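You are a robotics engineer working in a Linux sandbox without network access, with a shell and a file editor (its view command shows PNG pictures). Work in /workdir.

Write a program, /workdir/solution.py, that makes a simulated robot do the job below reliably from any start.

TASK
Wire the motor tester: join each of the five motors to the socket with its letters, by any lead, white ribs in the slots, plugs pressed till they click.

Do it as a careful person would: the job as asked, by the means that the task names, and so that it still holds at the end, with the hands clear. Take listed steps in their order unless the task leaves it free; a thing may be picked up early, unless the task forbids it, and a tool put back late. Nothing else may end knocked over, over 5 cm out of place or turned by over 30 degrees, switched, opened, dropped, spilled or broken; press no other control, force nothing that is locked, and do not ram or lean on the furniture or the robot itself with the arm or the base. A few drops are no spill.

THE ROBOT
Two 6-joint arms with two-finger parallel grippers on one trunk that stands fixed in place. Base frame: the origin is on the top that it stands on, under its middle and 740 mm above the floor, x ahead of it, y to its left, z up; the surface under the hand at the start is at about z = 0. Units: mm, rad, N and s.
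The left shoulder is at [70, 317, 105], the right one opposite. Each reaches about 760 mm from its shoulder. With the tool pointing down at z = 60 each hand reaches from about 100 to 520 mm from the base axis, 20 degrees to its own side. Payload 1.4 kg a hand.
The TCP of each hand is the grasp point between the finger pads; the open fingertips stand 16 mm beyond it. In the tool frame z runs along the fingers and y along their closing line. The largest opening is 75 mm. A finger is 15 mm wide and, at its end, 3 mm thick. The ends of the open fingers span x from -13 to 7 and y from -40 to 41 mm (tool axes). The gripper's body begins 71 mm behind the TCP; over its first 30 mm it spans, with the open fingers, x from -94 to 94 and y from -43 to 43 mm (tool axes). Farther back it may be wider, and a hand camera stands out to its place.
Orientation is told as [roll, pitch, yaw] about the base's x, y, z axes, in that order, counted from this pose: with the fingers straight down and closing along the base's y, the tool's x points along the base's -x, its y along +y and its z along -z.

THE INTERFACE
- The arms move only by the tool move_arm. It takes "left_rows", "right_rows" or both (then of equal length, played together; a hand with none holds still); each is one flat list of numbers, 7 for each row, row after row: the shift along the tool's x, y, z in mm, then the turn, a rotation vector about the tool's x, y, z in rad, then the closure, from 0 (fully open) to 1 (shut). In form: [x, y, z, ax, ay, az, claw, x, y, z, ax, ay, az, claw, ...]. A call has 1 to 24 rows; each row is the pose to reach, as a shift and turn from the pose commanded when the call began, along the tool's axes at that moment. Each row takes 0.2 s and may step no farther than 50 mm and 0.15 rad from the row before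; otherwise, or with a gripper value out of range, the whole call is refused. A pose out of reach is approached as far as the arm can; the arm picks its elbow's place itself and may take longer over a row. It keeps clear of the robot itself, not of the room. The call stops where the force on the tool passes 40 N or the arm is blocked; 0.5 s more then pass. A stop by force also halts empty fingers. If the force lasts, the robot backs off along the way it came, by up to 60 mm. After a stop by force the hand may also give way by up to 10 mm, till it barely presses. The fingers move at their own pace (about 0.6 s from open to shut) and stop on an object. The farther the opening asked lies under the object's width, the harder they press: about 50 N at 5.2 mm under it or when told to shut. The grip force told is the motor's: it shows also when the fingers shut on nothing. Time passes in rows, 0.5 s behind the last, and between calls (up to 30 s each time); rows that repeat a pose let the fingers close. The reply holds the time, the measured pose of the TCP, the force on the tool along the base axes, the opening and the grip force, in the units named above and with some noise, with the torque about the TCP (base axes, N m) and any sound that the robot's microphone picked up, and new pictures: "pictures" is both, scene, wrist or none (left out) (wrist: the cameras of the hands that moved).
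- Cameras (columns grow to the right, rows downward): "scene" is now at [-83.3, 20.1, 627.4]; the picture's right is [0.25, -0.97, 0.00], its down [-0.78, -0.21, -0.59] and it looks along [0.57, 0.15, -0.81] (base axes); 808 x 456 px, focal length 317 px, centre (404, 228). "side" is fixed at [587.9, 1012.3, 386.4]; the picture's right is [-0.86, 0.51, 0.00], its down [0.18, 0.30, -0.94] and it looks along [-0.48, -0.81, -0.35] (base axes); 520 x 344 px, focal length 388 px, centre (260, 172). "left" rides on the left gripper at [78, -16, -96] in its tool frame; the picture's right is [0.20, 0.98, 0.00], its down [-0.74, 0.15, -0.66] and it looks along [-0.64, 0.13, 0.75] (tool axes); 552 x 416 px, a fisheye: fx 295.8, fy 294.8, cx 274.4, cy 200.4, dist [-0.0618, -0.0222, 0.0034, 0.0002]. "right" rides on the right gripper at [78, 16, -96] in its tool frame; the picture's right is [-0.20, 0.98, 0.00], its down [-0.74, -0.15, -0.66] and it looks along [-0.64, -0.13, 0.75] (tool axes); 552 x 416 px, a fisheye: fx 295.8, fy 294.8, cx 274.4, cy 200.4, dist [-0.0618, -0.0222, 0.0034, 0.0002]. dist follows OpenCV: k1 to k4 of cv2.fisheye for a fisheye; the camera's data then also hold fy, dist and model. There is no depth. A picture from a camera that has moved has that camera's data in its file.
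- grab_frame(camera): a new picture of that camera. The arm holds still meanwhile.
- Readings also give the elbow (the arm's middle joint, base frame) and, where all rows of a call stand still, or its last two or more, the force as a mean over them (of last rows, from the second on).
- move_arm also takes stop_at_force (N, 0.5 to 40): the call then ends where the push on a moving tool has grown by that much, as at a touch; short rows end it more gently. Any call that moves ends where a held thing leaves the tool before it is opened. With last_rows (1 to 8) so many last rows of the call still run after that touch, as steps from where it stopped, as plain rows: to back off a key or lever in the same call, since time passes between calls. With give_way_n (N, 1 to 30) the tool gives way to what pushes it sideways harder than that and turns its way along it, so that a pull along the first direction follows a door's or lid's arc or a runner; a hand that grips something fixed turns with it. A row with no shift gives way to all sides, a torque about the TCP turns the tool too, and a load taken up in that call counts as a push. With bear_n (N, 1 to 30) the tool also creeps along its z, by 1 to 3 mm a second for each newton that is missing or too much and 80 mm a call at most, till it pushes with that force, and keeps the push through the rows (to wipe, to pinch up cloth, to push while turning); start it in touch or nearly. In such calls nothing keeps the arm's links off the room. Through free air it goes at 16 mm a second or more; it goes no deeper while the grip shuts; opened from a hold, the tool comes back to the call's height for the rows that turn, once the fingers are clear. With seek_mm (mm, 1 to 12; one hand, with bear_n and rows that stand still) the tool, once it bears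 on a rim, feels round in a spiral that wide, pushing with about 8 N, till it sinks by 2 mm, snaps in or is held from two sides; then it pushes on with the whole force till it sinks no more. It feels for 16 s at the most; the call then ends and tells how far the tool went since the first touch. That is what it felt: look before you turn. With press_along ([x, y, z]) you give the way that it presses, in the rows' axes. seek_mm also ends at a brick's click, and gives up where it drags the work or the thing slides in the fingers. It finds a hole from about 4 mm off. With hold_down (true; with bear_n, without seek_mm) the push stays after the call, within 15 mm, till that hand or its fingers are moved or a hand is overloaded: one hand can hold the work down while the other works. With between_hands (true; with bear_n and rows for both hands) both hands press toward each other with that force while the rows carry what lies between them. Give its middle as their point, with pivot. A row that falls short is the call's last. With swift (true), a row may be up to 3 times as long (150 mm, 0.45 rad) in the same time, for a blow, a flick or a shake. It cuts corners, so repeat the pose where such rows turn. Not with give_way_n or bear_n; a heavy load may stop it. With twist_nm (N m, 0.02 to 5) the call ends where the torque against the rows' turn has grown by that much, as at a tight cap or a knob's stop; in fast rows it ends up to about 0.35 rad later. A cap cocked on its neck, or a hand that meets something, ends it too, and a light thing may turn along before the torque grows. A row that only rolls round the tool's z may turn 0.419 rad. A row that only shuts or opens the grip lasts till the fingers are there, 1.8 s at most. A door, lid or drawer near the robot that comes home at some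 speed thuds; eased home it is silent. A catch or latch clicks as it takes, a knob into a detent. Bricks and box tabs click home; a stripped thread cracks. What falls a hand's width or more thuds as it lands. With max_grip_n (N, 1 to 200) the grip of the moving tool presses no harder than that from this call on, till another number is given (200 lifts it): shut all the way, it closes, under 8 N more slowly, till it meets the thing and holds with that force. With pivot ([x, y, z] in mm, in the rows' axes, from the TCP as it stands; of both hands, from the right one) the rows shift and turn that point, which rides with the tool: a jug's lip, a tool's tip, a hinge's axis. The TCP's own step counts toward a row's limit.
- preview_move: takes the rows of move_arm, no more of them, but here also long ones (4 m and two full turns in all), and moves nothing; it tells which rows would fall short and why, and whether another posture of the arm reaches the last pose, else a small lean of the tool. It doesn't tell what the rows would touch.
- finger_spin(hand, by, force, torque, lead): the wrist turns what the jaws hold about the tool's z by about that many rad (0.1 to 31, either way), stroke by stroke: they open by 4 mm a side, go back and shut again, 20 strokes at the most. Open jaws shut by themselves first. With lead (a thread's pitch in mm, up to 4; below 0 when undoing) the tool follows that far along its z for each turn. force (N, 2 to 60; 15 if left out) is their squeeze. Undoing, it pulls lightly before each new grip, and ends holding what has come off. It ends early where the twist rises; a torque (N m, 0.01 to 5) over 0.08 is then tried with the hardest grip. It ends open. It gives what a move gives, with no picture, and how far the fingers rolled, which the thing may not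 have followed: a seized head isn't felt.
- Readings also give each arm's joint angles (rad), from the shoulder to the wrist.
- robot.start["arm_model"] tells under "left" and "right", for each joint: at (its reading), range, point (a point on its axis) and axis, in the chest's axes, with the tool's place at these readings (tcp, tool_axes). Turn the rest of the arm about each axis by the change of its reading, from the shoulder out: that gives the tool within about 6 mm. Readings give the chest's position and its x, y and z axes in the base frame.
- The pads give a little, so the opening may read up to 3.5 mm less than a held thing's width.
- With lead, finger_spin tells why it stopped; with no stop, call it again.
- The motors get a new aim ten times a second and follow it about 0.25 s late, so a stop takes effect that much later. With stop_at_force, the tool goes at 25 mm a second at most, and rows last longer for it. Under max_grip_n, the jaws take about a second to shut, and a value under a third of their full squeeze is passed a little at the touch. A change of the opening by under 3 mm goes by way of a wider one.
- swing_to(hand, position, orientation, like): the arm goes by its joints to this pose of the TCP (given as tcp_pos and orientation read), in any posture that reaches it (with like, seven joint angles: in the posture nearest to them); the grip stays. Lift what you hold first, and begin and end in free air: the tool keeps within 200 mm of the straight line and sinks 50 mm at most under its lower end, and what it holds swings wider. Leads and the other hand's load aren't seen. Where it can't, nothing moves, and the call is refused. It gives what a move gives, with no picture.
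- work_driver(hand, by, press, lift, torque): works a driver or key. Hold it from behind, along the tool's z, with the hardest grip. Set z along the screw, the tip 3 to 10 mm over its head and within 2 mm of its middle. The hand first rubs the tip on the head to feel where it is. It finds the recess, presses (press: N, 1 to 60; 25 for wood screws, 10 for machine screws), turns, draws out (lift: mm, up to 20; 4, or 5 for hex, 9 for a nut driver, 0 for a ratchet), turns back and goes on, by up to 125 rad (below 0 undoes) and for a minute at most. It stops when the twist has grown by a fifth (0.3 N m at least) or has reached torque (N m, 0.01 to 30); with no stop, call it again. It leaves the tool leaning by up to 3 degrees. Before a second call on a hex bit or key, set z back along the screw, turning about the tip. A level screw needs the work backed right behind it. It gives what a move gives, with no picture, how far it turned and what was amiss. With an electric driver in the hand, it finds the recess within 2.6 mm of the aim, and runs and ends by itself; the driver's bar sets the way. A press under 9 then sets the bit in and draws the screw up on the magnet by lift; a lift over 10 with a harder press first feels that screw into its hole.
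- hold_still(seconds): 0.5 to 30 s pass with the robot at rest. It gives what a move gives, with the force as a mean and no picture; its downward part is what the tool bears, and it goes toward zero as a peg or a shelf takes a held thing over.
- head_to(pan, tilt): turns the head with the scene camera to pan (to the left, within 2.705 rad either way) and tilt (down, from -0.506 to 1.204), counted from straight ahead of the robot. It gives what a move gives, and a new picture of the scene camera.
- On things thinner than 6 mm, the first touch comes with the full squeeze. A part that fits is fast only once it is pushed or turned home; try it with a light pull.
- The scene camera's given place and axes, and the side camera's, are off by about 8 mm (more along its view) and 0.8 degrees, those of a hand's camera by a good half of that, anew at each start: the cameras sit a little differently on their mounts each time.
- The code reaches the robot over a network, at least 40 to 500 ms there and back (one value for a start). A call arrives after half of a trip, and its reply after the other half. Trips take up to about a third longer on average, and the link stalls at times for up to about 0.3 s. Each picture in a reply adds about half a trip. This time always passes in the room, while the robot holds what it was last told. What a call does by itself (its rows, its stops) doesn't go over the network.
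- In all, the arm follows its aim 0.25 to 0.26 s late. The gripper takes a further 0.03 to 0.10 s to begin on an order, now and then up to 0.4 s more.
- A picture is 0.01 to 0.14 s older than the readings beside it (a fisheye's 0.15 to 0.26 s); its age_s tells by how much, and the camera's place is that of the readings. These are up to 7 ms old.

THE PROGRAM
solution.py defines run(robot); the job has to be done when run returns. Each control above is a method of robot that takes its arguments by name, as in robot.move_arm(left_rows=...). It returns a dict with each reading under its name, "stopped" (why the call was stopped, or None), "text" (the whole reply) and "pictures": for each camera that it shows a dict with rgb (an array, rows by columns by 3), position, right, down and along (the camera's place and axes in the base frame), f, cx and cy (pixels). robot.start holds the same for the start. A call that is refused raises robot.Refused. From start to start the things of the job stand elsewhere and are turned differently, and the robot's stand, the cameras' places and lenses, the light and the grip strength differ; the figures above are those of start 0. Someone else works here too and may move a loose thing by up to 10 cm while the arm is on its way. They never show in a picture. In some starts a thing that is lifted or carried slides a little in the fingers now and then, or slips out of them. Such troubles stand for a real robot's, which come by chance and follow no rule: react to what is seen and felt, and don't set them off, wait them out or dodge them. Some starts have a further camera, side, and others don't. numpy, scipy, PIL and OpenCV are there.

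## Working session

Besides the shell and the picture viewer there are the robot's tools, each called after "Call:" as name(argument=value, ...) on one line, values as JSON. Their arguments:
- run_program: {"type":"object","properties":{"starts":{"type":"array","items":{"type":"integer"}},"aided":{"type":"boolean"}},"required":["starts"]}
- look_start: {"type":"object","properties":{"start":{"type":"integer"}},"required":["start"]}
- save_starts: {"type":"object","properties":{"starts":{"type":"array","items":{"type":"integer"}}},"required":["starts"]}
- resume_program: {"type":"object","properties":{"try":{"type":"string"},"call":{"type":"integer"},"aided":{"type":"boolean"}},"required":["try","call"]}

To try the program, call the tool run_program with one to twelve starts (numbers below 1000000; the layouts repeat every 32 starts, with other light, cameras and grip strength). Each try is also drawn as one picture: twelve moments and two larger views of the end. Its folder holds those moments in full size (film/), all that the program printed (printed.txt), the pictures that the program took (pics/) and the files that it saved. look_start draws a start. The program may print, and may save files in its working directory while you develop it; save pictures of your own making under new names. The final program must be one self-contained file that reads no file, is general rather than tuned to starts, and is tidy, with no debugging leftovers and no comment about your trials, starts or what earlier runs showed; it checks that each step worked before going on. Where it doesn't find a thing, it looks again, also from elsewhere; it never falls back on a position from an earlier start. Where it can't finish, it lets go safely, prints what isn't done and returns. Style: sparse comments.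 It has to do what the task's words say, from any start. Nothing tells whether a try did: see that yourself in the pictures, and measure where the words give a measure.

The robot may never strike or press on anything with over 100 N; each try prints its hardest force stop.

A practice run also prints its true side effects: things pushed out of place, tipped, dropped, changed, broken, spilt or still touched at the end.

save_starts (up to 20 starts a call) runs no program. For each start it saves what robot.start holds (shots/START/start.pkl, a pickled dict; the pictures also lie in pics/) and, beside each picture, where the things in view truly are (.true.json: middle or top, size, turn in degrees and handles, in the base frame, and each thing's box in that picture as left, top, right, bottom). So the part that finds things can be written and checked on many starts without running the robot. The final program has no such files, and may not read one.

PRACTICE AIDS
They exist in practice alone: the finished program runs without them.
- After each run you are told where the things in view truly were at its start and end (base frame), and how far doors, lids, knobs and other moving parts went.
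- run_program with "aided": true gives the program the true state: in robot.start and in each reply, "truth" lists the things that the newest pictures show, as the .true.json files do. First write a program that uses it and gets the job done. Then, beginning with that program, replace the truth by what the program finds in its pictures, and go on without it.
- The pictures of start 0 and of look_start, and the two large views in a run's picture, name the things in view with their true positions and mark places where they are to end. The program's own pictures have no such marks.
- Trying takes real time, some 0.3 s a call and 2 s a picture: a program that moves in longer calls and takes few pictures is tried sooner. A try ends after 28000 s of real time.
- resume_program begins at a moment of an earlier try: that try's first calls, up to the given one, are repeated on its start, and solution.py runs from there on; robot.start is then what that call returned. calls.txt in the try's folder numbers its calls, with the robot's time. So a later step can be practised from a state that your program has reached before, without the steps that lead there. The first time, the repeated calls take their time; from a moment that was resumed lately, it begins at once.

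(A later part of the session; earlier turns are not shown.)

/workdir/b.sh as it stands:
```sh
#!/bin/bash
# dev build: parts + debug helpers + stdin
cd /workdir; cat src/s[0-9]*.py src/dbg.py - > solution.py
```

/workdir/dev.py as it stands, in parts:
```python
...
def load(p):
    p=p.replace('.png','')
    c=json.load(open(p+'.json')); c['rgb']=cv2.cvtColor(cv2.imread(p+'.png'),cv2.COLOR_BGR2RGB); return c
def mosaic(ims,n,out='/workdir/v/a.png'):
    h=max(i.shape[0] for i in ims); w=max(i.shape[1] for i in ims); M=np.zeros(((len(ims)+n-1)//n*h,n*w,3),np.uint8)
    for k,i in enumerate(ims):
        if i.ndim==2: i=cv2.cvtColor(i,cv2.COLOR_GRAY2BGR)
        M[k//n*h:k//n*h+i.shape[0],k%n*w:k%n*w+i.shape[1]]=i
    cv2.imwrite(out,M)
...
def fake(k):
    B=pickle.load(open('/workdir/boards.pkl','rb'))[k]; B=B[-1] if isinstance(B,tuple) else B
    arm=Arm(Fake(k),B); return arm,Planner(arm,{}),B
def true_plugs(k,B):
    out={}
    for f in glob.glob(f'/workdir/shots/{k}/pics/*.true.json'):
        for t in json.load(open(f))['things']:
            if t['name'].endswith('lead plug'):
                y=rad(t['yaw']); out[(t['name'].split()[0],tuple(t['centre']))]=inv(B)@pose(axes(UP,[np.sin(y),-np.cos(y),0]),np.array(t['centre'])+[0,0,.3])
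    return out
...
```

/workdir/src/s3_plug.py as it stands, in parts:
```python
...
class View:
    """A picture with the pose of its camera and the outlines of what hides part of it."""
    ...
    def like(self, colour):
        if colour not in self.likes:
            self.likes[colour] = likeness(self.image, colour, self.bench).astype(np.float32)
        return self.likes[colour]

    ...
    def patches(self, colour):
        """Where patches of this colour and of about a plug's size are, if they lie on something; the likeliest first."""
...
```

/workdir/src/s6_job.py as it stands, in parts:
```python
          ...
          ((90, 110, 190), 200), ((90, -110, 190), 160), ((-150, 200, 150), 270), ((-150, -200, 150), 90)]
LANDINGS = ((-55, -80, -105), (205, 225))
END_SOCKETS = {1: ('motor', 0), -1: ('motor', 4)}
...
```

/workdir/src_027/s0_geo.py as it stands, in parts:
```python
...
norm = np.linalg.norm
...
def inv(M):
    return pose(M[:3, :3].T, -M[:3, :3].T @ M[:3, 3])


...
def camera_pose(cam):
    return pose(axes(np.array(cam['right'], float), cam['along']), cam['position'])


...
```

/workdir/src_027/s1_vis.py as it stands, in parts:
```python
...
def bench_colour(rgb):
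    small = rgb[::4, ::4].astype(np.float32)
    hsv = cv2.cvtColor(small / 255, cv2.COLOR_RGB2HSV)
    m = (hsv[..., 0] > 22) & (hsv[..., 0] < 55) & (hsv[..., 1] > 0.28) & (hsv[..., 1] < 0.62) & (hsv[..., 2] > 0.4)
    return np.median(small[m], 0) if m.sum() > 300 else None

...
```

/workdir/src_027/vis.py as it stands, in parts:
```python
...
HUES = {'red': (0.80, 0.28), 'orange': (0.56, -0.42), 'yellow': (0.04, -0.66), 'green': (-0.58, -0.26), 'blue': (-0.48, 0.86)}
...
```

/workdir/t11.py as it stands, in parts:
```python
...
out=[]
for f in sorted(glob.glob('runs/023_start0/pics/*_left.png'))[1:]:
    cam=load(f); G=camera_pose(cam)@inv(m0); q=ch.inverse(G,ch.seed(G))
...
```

```bash
cd /workdir && sed -i 's/LANDINGS = ((-55, -80, -105), (205, 225))/LANDINGS = ((-80, -55, -105), (225, 205))/' src/s6_job.py && cat > t30.py <<'EOF'
from dev import *
import os
ims=[]
for run in sorted(glob.glob('/workdir/runs/02[567]_start*')):
    st=int(run.split('start')[1]); B=pickle.load(open('/workdir/boards.pkl','rb'))[st%32]; B=B[-1] if isinstance(B,tuple) else B
    pics=sorted(glob.glob(run+'/pics/*_left.png'))[1:6]
    cams=[load(p) for p in pics]
    bench=np.median([b for b in (bench_colour(c['rgb']) for c in cams) if b is not None],0)
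    T=true_plugs(st,B); line=f'{os.path.basename(run)} {bench} '
    for col in HUES:
        true=[P[:3,3] for (c,_),P in T.items() if c==col]; got=[]; false=[]
        for c in cams:
            v=View(c,inv(B)@camera_pose(c),bench)
            for p in v.patches(col):
                d=[norm(p-t) for t in true]
                if d and min(d)<45: got.append(int(np.argmin(d)))
                elif abs(p[0])<300 and abs(p[1])<440: false.append(tuple(int(x) for x in p[:2]))
        line+=f'{col[0]}:{len(got)}'+(f' F{false}' if false else '')+' '
    print(line)
EOF
python3 t30.py | cut -c1-250; ls runs/027_start0/pics | head -20
```

```text
025_start0 [195. 160. 109.] r:7 o:8 y:0 g:5 F[(73, 153), (42, 156), (65, 156)] b:8 
025_start1 [188. 152. 101.] r:7 o:8 y:0 g:8 b:7 
025_start14 [172. 140.  91.] r:5 o:8 y:4 g:5 F[(43, 167), (42, 126), (54, 146)] b:4 F[(-21, 173)] 
025_start22 [171. 137.  88.] r:2 o:8 y:6 g:3 F[(163, 160)] b:6 F[(-32, 162), (5, 165)] 
025_start26 [204. 176. 121.] r:7 o:8 y:0 g:8 b:8 
025_start3 [185. 151. 106.] r:7 o:7 y:2 g:3 F[(69, 131), (66, 149)] b:8 
025_start5 [175. 139.  91.] r:5 o:8 y:0 g:7 F[(43, 148)] b:8 
025_start9 [179. 147.  98.] r:1 o:8 y:0 g:7 F[(49, 155)] b:8 
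026_start0 [195. 160. 109.] r:7 o:8 y:0 g:5 F[(73, 153), (42, 157), (65, 156)] b:8 
026_start1 [188. 152. 101.] r:7 o:8 y:0 g:8 b:8 
026_start10 [186. 152. 105.] r:3 o:6 y:0 g:7 F[(64, 161)] b:8 
026_start14 [172. 140.  91.] r:5 o:8 y:4 g:5 F[(44, 168), (42, 127), (55, 147)] b:4 F[(-21, 173)] 
026_start17 [179. 156. 107.] r:0 o:8 y:0 g:5 F[(143, 302), (97, 296)] b:6 
026_start2 [168. 135.  86.] r:6 F[(-107, 166), (-77, 127)] o:4 F[(-14, -288), (28, -269), (-19, -294), (23, -275)] y:2 g:3 F[(175, 186), (75, 132)] b:5 F[(-28, 210), (10, 203)] 
026_start27 [167. 136.  88.] r:6 o:5 y:0 g:5 b:8 
026_start3 [185. 152. 107.] r:7 o:7 y:2 g:3 F[(70, 133), (65, 149)] b:8 
026_start30 [176. 144.  95.] r:3 o:8 y:3 g:7 F[(42, 155)] b:8 
026_start5 [175. 139.  91.] r:5 o:8 y:0 g:7 F[(42, 147)] b:8 
026_start8 [181. 140.  87.] r:6 o:8 y:0 g:7 F[(48, 142)] b:8 
026_start9 [179. 147.  98.] r:1 o:8 y:0 g:7 F[(48, 154)] b:8 
027_start0 [195. 160. 108.] r:7 o:8 y:0 g:5 F[(73, 153), (42, 157), (65, 155)] b:8 
027_start10 [186. 152. 105.] r:2 o:6 y:0 g:7 F[(64, 160)] b:8 
027_start14 [172. 140.  91.] r:5 o:8 y:4 g:5 F[(44, 169), (42, 124), (54, 147)] b:4 F[(-21, 173)] 
027_start17 [179. 156. 107.] r:0 o:8 y:0 g:5 F[(144, 303), (97, 296)] b:6 
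027_start2 [169. 135.  87.] r:6 F[(-106, 164), (-78, 126)] o:5 F[(29, -269), (-17, -296), (24, -276)] y:2 g:3 F[(174, 186), (75, 133)] b:5 F[(-28, 211), (9, 202)] 
027_start3 [185. 152. 107.] r:7 o:7 y:2 g:3 F[(69, 133), (65, 148)] b:8 
027_start5 [175. 139.  91.] r:5 o:8 y:0 g:7 F[(43, 148)] b:8 
027_start8 [181. 140.  87.] r:6 o:8 y:0 g:7 F[(48, 142)] b:8 
000_left.json
000_left.png
000_right.json
000_right.png
000_scene.json
000_scene.png
000_side.json
000_side.png
002_left.json
002_left.png
003_left.json
003_left.png
005_left.json
005_left.png
006_left.json
006_left.png
008_left.json
008_left.png
009_left.json
009_left.png
```

```bash
cd /workdir && cat > t31.py <<'EOF'
from dev import *
ims=[]
for run in sys.argv[2:]:
    run,k=run.split(':'); run='/workdir/runs/'+run
    st=int(run.split('start')[1]); B=pickle.load(open('/workdir/boards.pkl','rb'))[st%32]; B=B[-1] if isinstance(B,tuple) else B
    cams=[load(p) for p in sorted(glob.glob(run+'/pics/*_left.png'))[1:6]]
    bench=np.median([b for b in (bench_colour(c['rgb']) for c in cams) if b is not None],0)
    c=cams[int(k)]; v=View(c,inv(B)@camera_pose(c),bench)
    ims+=[c['rgb'][...,::-1].copy(),np.uint8(255*v.like(sys.argv[1]))]
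mosaic(ims,2)
EOF
python3 t31.py yellow 027_start0:2 027_start5:2 027_start17:2
```

```text
(no output)
```

View /workdir/v/a.png

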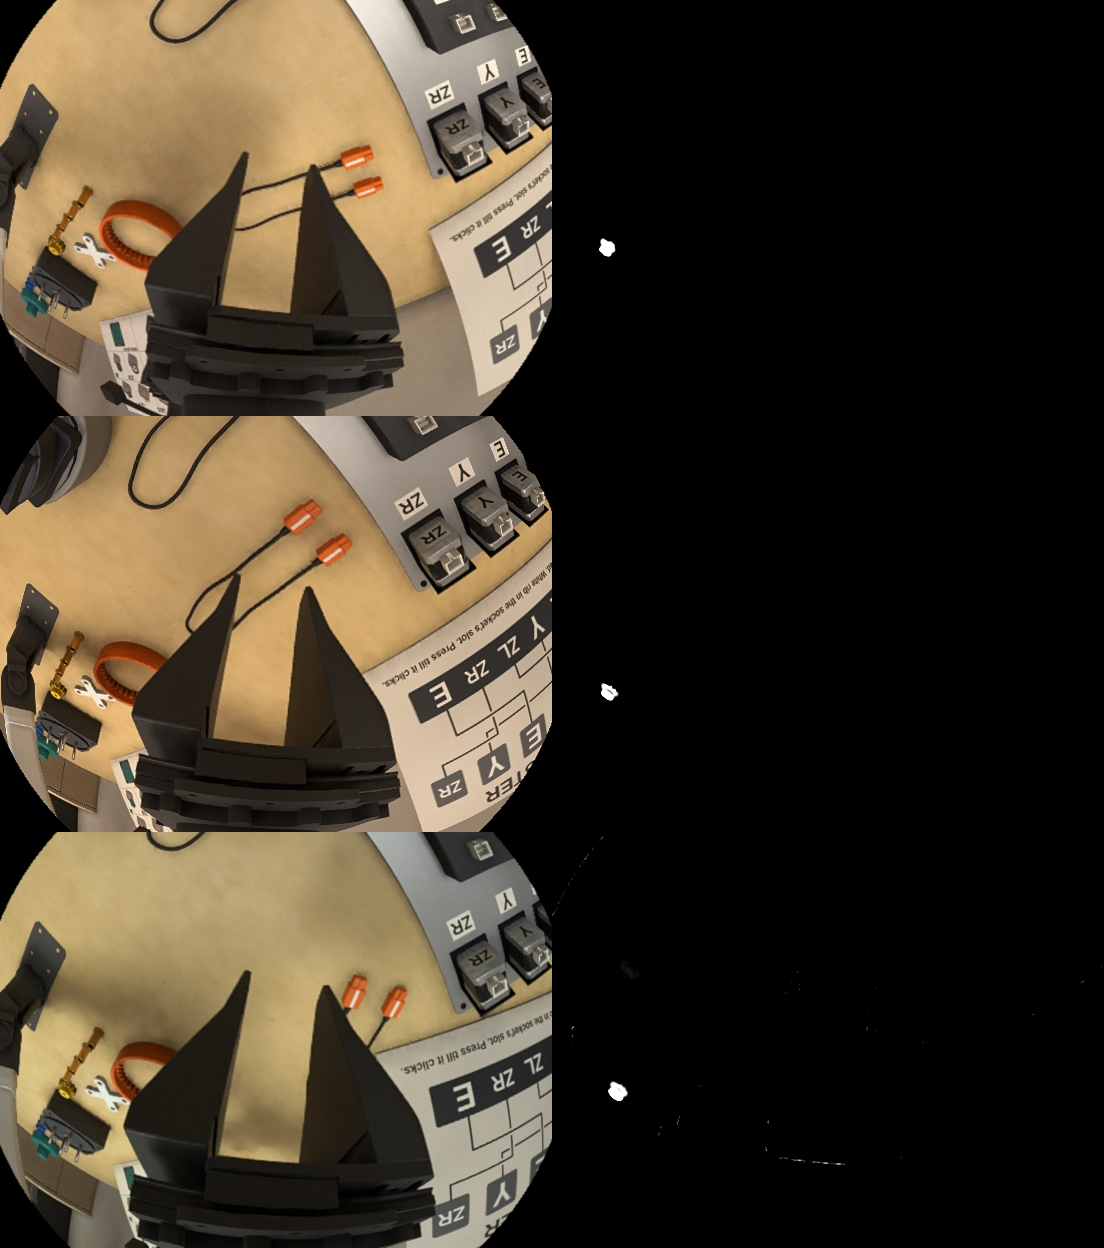

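```bash
cd /workdir && echo "CAP=1000" | ./b.sh && python3 -c "import solution"
```

```text
(no output)
```

Call:
run_program(starts=[0,34,35,37,38,42,46,54], aided=true)

```text
start 0: the program ran to its end; ended at 1002 s after 362 calls; force stops 0; side effects: none; picture: runs/028_start0/film.png
truly, at the start (base frame, mm): red-plugged lead middle [182.0, 601.0, 3.0]; red lead plug middle [186.0, 494.0, 6.0], turned 14.0 degrees; red lead plug middle [229.0, 504.0, 6.0], turned 14.0 degrees; blue-plugged lead middle [299.0, 609.0, 3.0]; blue lead plug middle [278.0, 503.0, 6.0], turned 0.0 degrees; blue lead plug middle [322.0, 503.0, 6.0], turned 0.0 degrees; green-plugged lead middle [399.0, 597.0, 3.0]; green lead plug middle [386.0, 489.0, 6.0], turned 5.0 degrees; green lead plug middle [430.0, 493.0, 6.0], turned 5.0 degrees; yellow-plugged lead middle [126.0, 26.0, 3.0]; yellow lead plug middle [103.0, 132.0, 6.0], turned -179.0 degrees; yellow lead plug middle [147.0, 132.0, 6.0], turned -179.0 degrees; orange-plugged lead middle [343.0, -84.0, 3.0]; orange lead plug middle [336.0, 24.0, 6.0], turned 172.0 degrees; orange lead plug middle [380.0, 18.0, 6.0], turned 172.0 degrees; ring gear middle [290.0, -265.0, 14.0], turned -90.0 degrees
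truly, at the end (base frame, mm): red-plugged lead middle [308.0, 517.0, 8.0]; red lead plug middle [201.0, 498.0, 13.0], turned 173.0 degrees; red lead plug middle [314.0, 567.0, 8.0], turned -28.0 degrees; blue-plugged lead middle [322.0, 320.0, 84.0]; blue lead plug middle [243.0, 370.0, 49.0], turned -90.0 degrees; blue lead plug middle [352.0, 340.0, 70.0], turned -91.0 degrees; green-plugged lead middle [388.0, 435.0, 47.0]; green lead plug middle [273.0, 491.0, 11.0], turned -138.0 degrees; green lead plug middle [352.0, 410.0, 69.0], turned -89.0 degrees; yellow-plugged lead middle [338.0, 188.0, 81.0]; yellow lead plug middle [242.0, 170.0, 49.0], turned -90.0 degrees; yellow lead plug middle [352.0, 270.0, 69.0], turned -91.0 degrees; orange-plugged lead middle [343.0, -84.0, 3.0]; orange lead plug middle [336.0, 24.0, 6.0], turned 172.0 degrees; orange lead plug middle [380.0, 18.0, 6.0], turned 172.0 degrees; ring gear middle [290.0, -265.0, 14.0], turned -90.0 degrees
seated 5 t 1001.6

start 34: the program ran to its end; ended at 1018 s after 382 calls; force stops 0; side effects: none; picture: runs/028_start34/film.png
truly, at the start (base frame, mm): red-plugged lead middle [256.0, 494.0, 3.0]; red lead plug middle [187.0, 412.0, 6.0], turned -29.0 degrees; red lead plug middle [225.0, 391.0, 6.0], turned -29.0 degrees; blue-plugged lead middle [337.0, 539.0, 3.0]; blue lead plug middle [275.0, 450.0, 6.0], turned -28.0 degrees; blue lead plug middle [315.0, 434.0, 6.0], turned -22.0 degrees; green-plugged lead middle [497.0, 502.0, 3.0]; green lead plug middle [438.0, 411.0, 6.0], turned -22.0 degrees; green lead plug middle [478.0, 395.0, 6.0], turned -22.0 degrees; yellow-plugged lead middle [188.0, -124.0, 3.0]; yellow lead plug middle [122.0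, -38.0, 6.0], turned -154.0 degrees; yellow lead plug middle [161.0, -19.0, 6.0], turned -154.0 degrees; orange-plugged lead middle [340.0, -168.0, 3.0]; orange lead plug middle [276.0, -81.0, 6.0], turned -155.0 degrees; orange lead plug middle [316.0, -62.0, 6.0], turned -155.0 degrees; ring gear middle [290.0, -365.0, 14.0], turned -90.0 degrees
truly, at the end (base frame, mm): red-plugged lead middle [286.0, 101.0, 71.0]; red lead plug middle [353.0, 30.0, 70.0], turned -90.0 degrees; red lead plug middle [279.0, 182.0, 21.0], turned 127.0 degrees; blue-plugged lead middle [337.0, 273.0, 59.0]; blue lead plug middle [242.0, 270.0, 49.0], turned -89.0 degrees; blue lead plug middle [351.0, 240.0, 70.0], turned -89.0 degrees; green-plugged lead middle [334.0, 215.0, 103.0]; green lead plug middle [242.0, 170.0, 48.0], turned -89.0 degrees; green lead plug middle [352.0, 310.0, 71.0], turned -88.0 degrees; yellow-plugged lead middle [339.0, 88.0, 63.0]; yellow lead plug middle [242.0, 70.0, 49.0], turned -89.0 degrees; yellow lead plug middle [352.0, 169.0, 71.0], turned -89.0 degrees; orange-plugged lead middle [381.0, -124.0, 3.0]; orange lead plug middle [280.0, -75.0, 6.0], turned -135.0 degrees; orange lead plug middle [356.0, -8.0, 12.0], turned -153.0 degrees; ring gear middle [290.0, -365.0, 14.0], turned -90.0 degrees
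seated 7 t 1017.9

start 35: the program ran to its end; ended at 1002 s after 384 calls; force stops 0; side effects: none; picture: runs/028_start35/film.png
truly, at the start (base frame, mm): red-plugged lead middle [138.0, 647.0, 3.0]; red lead plug middle [126.0, 540.0, 6.0], turned 6.0 degrees; red lead plug middle [170.0, 544.0, 6.0], turned 6.0 degrees; blue-plugged lead middle [167.0, 588.0, 12.0]; blue lead plug middle [127.0, 489.0, 6.0], turned -4.0 degrees; blue lead plug middle [171.0, 486.0, 6.0], turned -4.0 degrees; green-plugged lead middle [309.0, 613.0, 3.0]; green lead plug middle [339.0, 509.0, 6.0], turned 28.0 degrees; green lead plug middle [378.0, 529.0, 6.0], turned 28.0 degrees; yellow-plugged lead middle [68.0, -59.0, 3.0]; yellow lead plug middle [62.0, 49.0, 6.0], turned 172.0 degrees; yellow lead plug middle [105.0, 43.0, 6.0], turned 172.0 degrees; orange-plugged lead middle [386.0, -90.0, 3.0]; orange lead plug middle [317.0, -7.0, 6.0], turned -152.0 degrees; orange lead plug middle [356.0, 14.0, 6.0], turned -152.0 degrees; wiring chart middle [542.0, 284.0, 133.0], turned -94.0 degrees
truly, at the end (base frame, mm): red-plugged lead middle [333.0, 425.0, 45.0]; red lead plug middle [206.0, 462.0, 8.0], turned 173.0 degrees; red lead plug middle [302.0, 410.0, 69.0], turned -90.0 degrees; blue-plugged lead middle [231.0, 259.0, 146.0]; blue lead plug middle [192.0, 320.0, 48.0], turned -90.0 degrees; blue lead plug middle [303.0, 200.0, 71.0], turned -91.0 degrees; green-plugged lead middle [309.0, 613.0, 3.0]; green lead plug middle [340.0, 509.0, 6.0], turned 28.0 degrees; green lead plug middle [378.0, 529.0, 6.0], turned 28.0 degrees; yellow-plugged lead middle [291.0, 192.0, 71.0]; yellow lead plug middle [192.0, 170.0, 48.0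], turned -90.0 degrees; yellow lead plug middle [302.0, 270.0, 69.0], turned -90.0 degrees; orange-plugged lead middle [386.0, -90.0, 3.0]; orange lead plug middle [318.0, -7.0, 6.0], turned -154.0 degrees; orange lead plug middle [356.0, 14.0, 6.0], turned -152.0 degrees; ring gear middle [240.0, -265.0, 14.0], turned -90.0 degrees
seated 5 t 1001.9

start 37: the program ran to its end; ended at 1048 s after 390 calls; force stops 0; side effects: none; picture: runs/028_start37/film.png
truly, at the start (base frame, mm): red-plugged lead middle [48.0, 638.0, 3.0]; red lead plug middle [85.0, 536.0, 6.0], turned 32.0 degrees; red lead plug middle [122.0, 560.0, 6.0], turned 32.0 degrees; blue-plugged lead middle [198.0, 654.0, 3.0]; blue lead plug middle [179.0, 548.0, 6.0], turned 2.0 degrees; blue lead plug middle [223.0, 549.0, 6.0], turned 2.0 degrees; green-plugged lead middle [362.0, 684.0, 3.0]; green lead plug middle [323.0, 582.0, 6.0], turned -10.0 degrees; green lead plug middle [366.0, 575.0, 6.0], turned -10.0 degrees; yellow-plugged lead middle [96.0, 71.0, 3.0]; yellow lead plug middle [58.0, 172.0, 6.0], turned -171.0 degrees; yellow lead plug middle [101.0, 179.0, 6.0], turned -171.0 degrees; orange-plugged lead middle [244.0, -13.0, 3.0]; orange lead plug middle [216.0, 92.0, 6.0], turned -177.0 degrees; orange lead plug middle [260.0, 94.0, 6.0], turned -177.0 degrees; wiring chart middle [546.0, 229.0, 133.0], turned -89.0 degrees
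truly, at the end (base frame, mm): red-plugged lead middle [279.0, 450.0, 76.0]; red lead plug middle [192.0, 420.0, 49.0], turned -91.0 degrees; red lead plug middle [302.0, 390.0, 70.0], turned -91.0 degrees; blue-plugged lead middle [291.0, 347.0, 87.0]; blue lead plug middle [192.0, 370.0, 49.0], turned -91.0 degrees; blue lead plug middle [302.0, 250.0, 70.0], turned -91.0 degrees; green-plugged lead middle [230.0, 434.0, 111.0]; green lead plug middle [192.0, 321.0, 49.0], turned -90.0 degrees; green lead plug middle [302.0, 460.0, 71.0], turned -88.0 degrees; yellow-plugged lead middle [96.0, 71.0, 3.0]; yellow lead plug middle [58.0, 172.0, 6.0], turned -171.0 degrees; yellow lead plug middle [101.0, 179.0, 6.0], turned -171.0 degrees; orange-plugged lead middle [291.0, 255.0, 97.0]; orange lead plug middle [302.0, 320.0, 69.0], turned -90.0 degrees; orange lead plug middle [193.0, 220.0, 49.0], turned -89.0 degrees; ring gear middle [240.0, -215.0, 14.0], turned -90.0 degrees
seated 8 t 1047.3

start 38: the program ran to its end; ended at 1021 s after 362 calls; force stops 0; side effects: none; picture: runs/028_start38/film.png
truly, at the start (base frame, mm): red-plugged lead middle [213.0, 651.0, 3.0]; red lead plug middle [159.0, 557.0, 6.0], turned -18.0 degrees; red lead plug middle [201.0, 544.0, 6.0], turned -18.0 degrees; blue-plugged lead middle [311.0, 667.0, 3.0]; blue lead plug middle [273.0, 566.0, 6.0], turned -9.0 degrees; blue lead plug middle [317.0, 559.0, 6.0], turned -9.0 degrees; green-plugged lead middle [463.0, 660.0, 3.0]; green lead plug middle [419.0, 561.0, 6.0], turned -12.0 degrees; green lead plug middle [462.0, 552.0, 6.0], turned -12.0 degrees; yellow-plugged lead middle [176.0, -23.0, 3.0]; yellow lead plug middle [127.0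, 74.0, 6.0], turned -165.0 degrees; yellow lead plug middle [170.0, 85.0, 6.0], turned -165.0 degrees; orange-plugged lead middle [294.0, -25.0, 3.0]; orange lead plug middle [324.0, 79.0, 6.0], turned 152.0 degrees; orange lead plug middle [363.0, 59.0, 6.0], turned 153.0 degrees; ring gear middle [290.0, -215.0, 14.0], turned -90.0 degrees
truly, at the end (base frame, mm): red-plugged lead middle [337.0, 349.0, 75.0]; red lead plug middle [242.0, 370.0, 49.0], turned -90.0 degrees; red lead plug middle [352.0, 250.0, 72.0], turned -93.0 degrees; blue-plugged lead middle [335.0, 448.0, 78.0]; blue lead plug middle [242.0, 420.0, 49.0], turned -90.0 degrees; blue lead plug middle [352.0, 390.0, 69.0], turned -89.0 degrees; green-plugged lead middle [463.0, 660.0, 3.0]; green lead plug middle [419.0, 561.0, 6.0], turned -12.0 degrees; green lead plug middle [462.0, 552.0, 6.0], turned -12.0 degrees; yellow-plugged lead middle [337.0, 237.0, 81.0]; yellow lead plug middle [242.0, 220.0, 49.0], turned -90.0 degrees; yellow lead plug middle [352.0, 320.0, 69.0], turned -90.0 degrees; orange-plugged lead middle [375.0, 162.0, 44.0]; orange lead plug middle [245.0, 113.0, 8.0], turned 14.0 degrees; orange lead plug middle [352.0, 180.0, 69.0], turned -90.0 degrees; ring gear middle [290.0, -215.0, 14.0], turned -90.0 degrees
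seated 7 t 1020.1

start 42: the program ran to its end; ended at 1003 s after 386 calls; force stops 0; side effects: none; picture: runs/028_start42/film.png
truly, at the start (base frame, mm): red-plugged lead middle [107.0, 504.0, 3.0]; red lead plug middle [106.0, 396.0, 6.0], turned 11.0 degrees; red lead plug middle [149.0, 404.0, 6.0], turned 11.0 degrees; blue-plugged lead middle [233.0, 548.0, 3.0]; blue lead plug middle [266.0, 445.0, 6.0], turned 29.0 degrees; blue lead plug middle [304.0, 467.0, 6.0], turned 29.0 degrees; green-plugged lead middle [399.0, 550.0, 3.0]; green lead plug middle [362.0, 448.0, 6.0], turned -8.0 degrees; green lead plug middle [406.0, 442.0, 6.0], turned -8.0 degrees; yellow-plugged lead middle [72.0, -66.0, 3.0]; yellow lead plug middle [85.0, 42.0, 6.0], turned 161.0 degrees; yellow lead plug middle [126.0, 28.0, 6.0], turned 161.0 degrees; orange-plugged lead middle [184.0, -118.0, 3.0]; orange lead plug middle [169.0, -11.0, 6.0], turned 176.0 degrees; orange lead plug middle [213.0, -14.0, 6.0], turned 176.0 degrees; ring gear middle [290.0, -315.0, 14.0], turned -90.0 degrees
truly, at the end (base frame, mm): red-plugged lead middle [339.0, 333.0, 79.0]; red lead plug middle [242.0, 320.0, 49.0], turned -89.0 degrees; red lead plug middle [352.0, 290.0, 70.0], turned -89.0 degrees; blue-plugged lead middle [299.0, 202.0, 72.0]; blue lead plug middle [242.0, 270.0, 48.0], turned -90.0 degrees; blue lead plug middle [352.0, 150.0, 71.0], turned -91.0 degrees; green-plugged lead middle [296.0, 323.0, 97.0]; green lead plug middle [243.0, 220.0, 49.0], turned -89.0 degrees; green lead plug middle [352.0, 360.0, 71.0], turned -88.0 degrees; yellow-plugged lead middle [72.0, -66.0, 3.0]; yellow lead plug middle [85.0, 42.0, 6.0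], turned 161.0 degrees; yellow lead plug middle [126.0, 28.0, 6.0], turned 161.0 degrees; orange-plugged lead middle [345.0, 142.0, 80.0]; orange lead plug middle [242.0, 120.0, 49.0], turned -90.0 degrees; orange lead plug middle [352.0, 220.0, 69.0], turned -91.0 degrees; ring gear middle [290.0, -315.0, 14.0], turned -90.0 degrees
seated 8 t 1002.4

start 46: the program ran to its end; ended at 1027 s after 355 calls; force stops 0; side effects: none; picture: runs/028_start46/film.png
truly, at the start (base frame, mm): red-plugged lead middle [111.0, 543.0, 3.0]; red lead plug middle [41.0, 461.0, 6.0], turned -28.0 degrees; red lead plug middle [80.0, 440.0, 6.0], turned -28.0 degrees; blue-plugged lead middle [256.0, 550.0, 4.0]; blue lead plug middle [219.0, 445.0, 6.0], turned -11.0 degrees; blue lead plug middle [249.0, 450.0, 6.0], turned -18.0 degrees; green-plugged lead middle [314.0, 546.0, 4.0]; green lead plug middle [306.0, 442.0, 6.0], turned 9.0 degrees; green lead plug middle [348.0, 441.0, 6.0], turned 9.0 degrees; yellow-plugged lead middle [143.0, -159.0, 3.0]; yellow lead plug middle [122.0, -53.0, 6.0], turned 180.0 degrees; yellow lead plug middle [166.0, -53.0, 6.0], turned 180.0 degrees; orange-plugged lead middle [388.0, -98.0, 3.0]; orange lead plug middle [325.0, -11.0, 6.0], turned -156.0 degrees; orange lead plug middle [365.0, 7.0, 6.0], turned -156.0 degrees; ring gear middle [240.0, -315.0, 14.0], turned -90.0 degrees
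truly, at the end (base frame, mm): red-plugged lead middle [285.0, 350.0, 78.0]; red lead plug middle [192.0, 320.0, 49.0], turned -90.0 degrees; red lead plug middle [302.0, 290.0, 69.0], turned -89.0 degrees; blue-plugged lead middle [266.0, 211.0, 71.0]; blue lead plug middle [192.0, 270.0, 49.0], turned -90.0 degrees; blue lead plug middle [303.0, 151.0, 70.0], turned -88.0 degrees; green-plugged lead middle [186.0, 589.0, 6.0]; green lead plug middle [238.0, 510.0, 6.0], turned -174.0 degrees; green lead plug middle [225.0, 481.0, 6.0], turned -147.0 degrees; yellow-plugged lead middle [354.0, -25.0, 13.0]; yellow lead plug middle [262.0, 27.0, 6.0], turned 65.0 degrees; yellow lead plug middle [306.0, 28.0, 14.0], turned 14.0 degrees; orange-plugged lead middle [389.0, -99.0, 3.0]; orange lead plug middle [326.0, -10.0, 6.0], turned -156.0 degrees; orange lead plug middle [370.0, 8.0, 6.0], turned -158.0 degrees; ring gear middle [240.0, -315.0, 14.0], turned -90.0 degrees
seated 4 t 1026.1

start 54: the program ran to its end; ended at 1037 s after 352 calls; force stops 0; side effects: none; picture: runs/028_start54/film.png
truly, at the start (base frame, mm): red-plugged lead middle [37.0, 526.0, 3.0]; red lead plug middle [81.0, 427.0, 6.0], turned 36.0 degrees; red lead plug middle [116.0, 452.0, 6.0], turned 36.0 degrees; blue-plugged lead middle [270.0, 604.0, 3.0]; blue lead plug middle [263.0, 497.0, 6.0], turned 8.0 degrees; blue lead plug middle [307.0, 503.0, 6.0], turned 8.0 degrees; green-plugged lead middle [475.0, 603.0, 3.0]; green lead plug middle [457.0, 496.0, 6.0], turned 2.0 degrees; green lead plug middle [501.0, 498.0, 6.0], turned 2.0 degrees; yellow-plugged lead middle [161.0, -61.0, 3.0]; yellow lead plug middle [166.0, 47.0, 6.0],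 turned 165.0 degrees; yellow lead plug middle [208.0, 36.0, 6.0], turned 165.0 degrees; orange-plugged lead middle [295.0, -95.0, 3.0]; orange lead plug middle [292.0, 13.0, 6.0], turned 170.0 degrees; orange lead plug middle [335.0, 6.0, 6.0], turned 170.0 degrees; ring gear middle [290.0, -265.0, 14.0], turned -90.0 degrees
truly, at the end (base frame, mm): red-plugged lead middle [332.0, 399.0, 77.0]; red lead plug middle [242.0, 370.0, 49.0], turned -90.0 degrees; red lead plug middle [352.0, 340.0, 70.0], turned -89.0 degrees; blue-plugged lead middle [298.0, 242.0, 74.0]; blue lead plug middle [243.0, 320.0, 49.0], turned -89.0 degrees; blue lead plug middle [353.0, 200.0, 71.0], turned -90.0 degrees; green-plugged lead middle [281.0, 342.0, 83.0]; green lead plug middle [352.0, 410.0, 70.0], turned -89.0 degrees; green lead plug middle [242.0, 269.0, 49.0], turned -89.0 degrees; yellow-plugged lead middle [338.0, 189.0, 82.0]; yellow lead plug middle [242.0, 170.0, 48.0], turned -90.0 degrees; yellow lead plug middle [352.0, 270.0, 69.0], turned -89.0 degrees; orange-plugged lead middle [294.0, -95.0, 3.0]; orange lead plug middle [295.0, 12.0, 6.0], turned 166.0 degrees; orange lead plug middle [335.0, 6.0, 6.0], turned 170.0 degrees; ring gear middle [290.0, -265.0, 14.0], turned -90.0 degrees
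seated 8 t 1035.4
```

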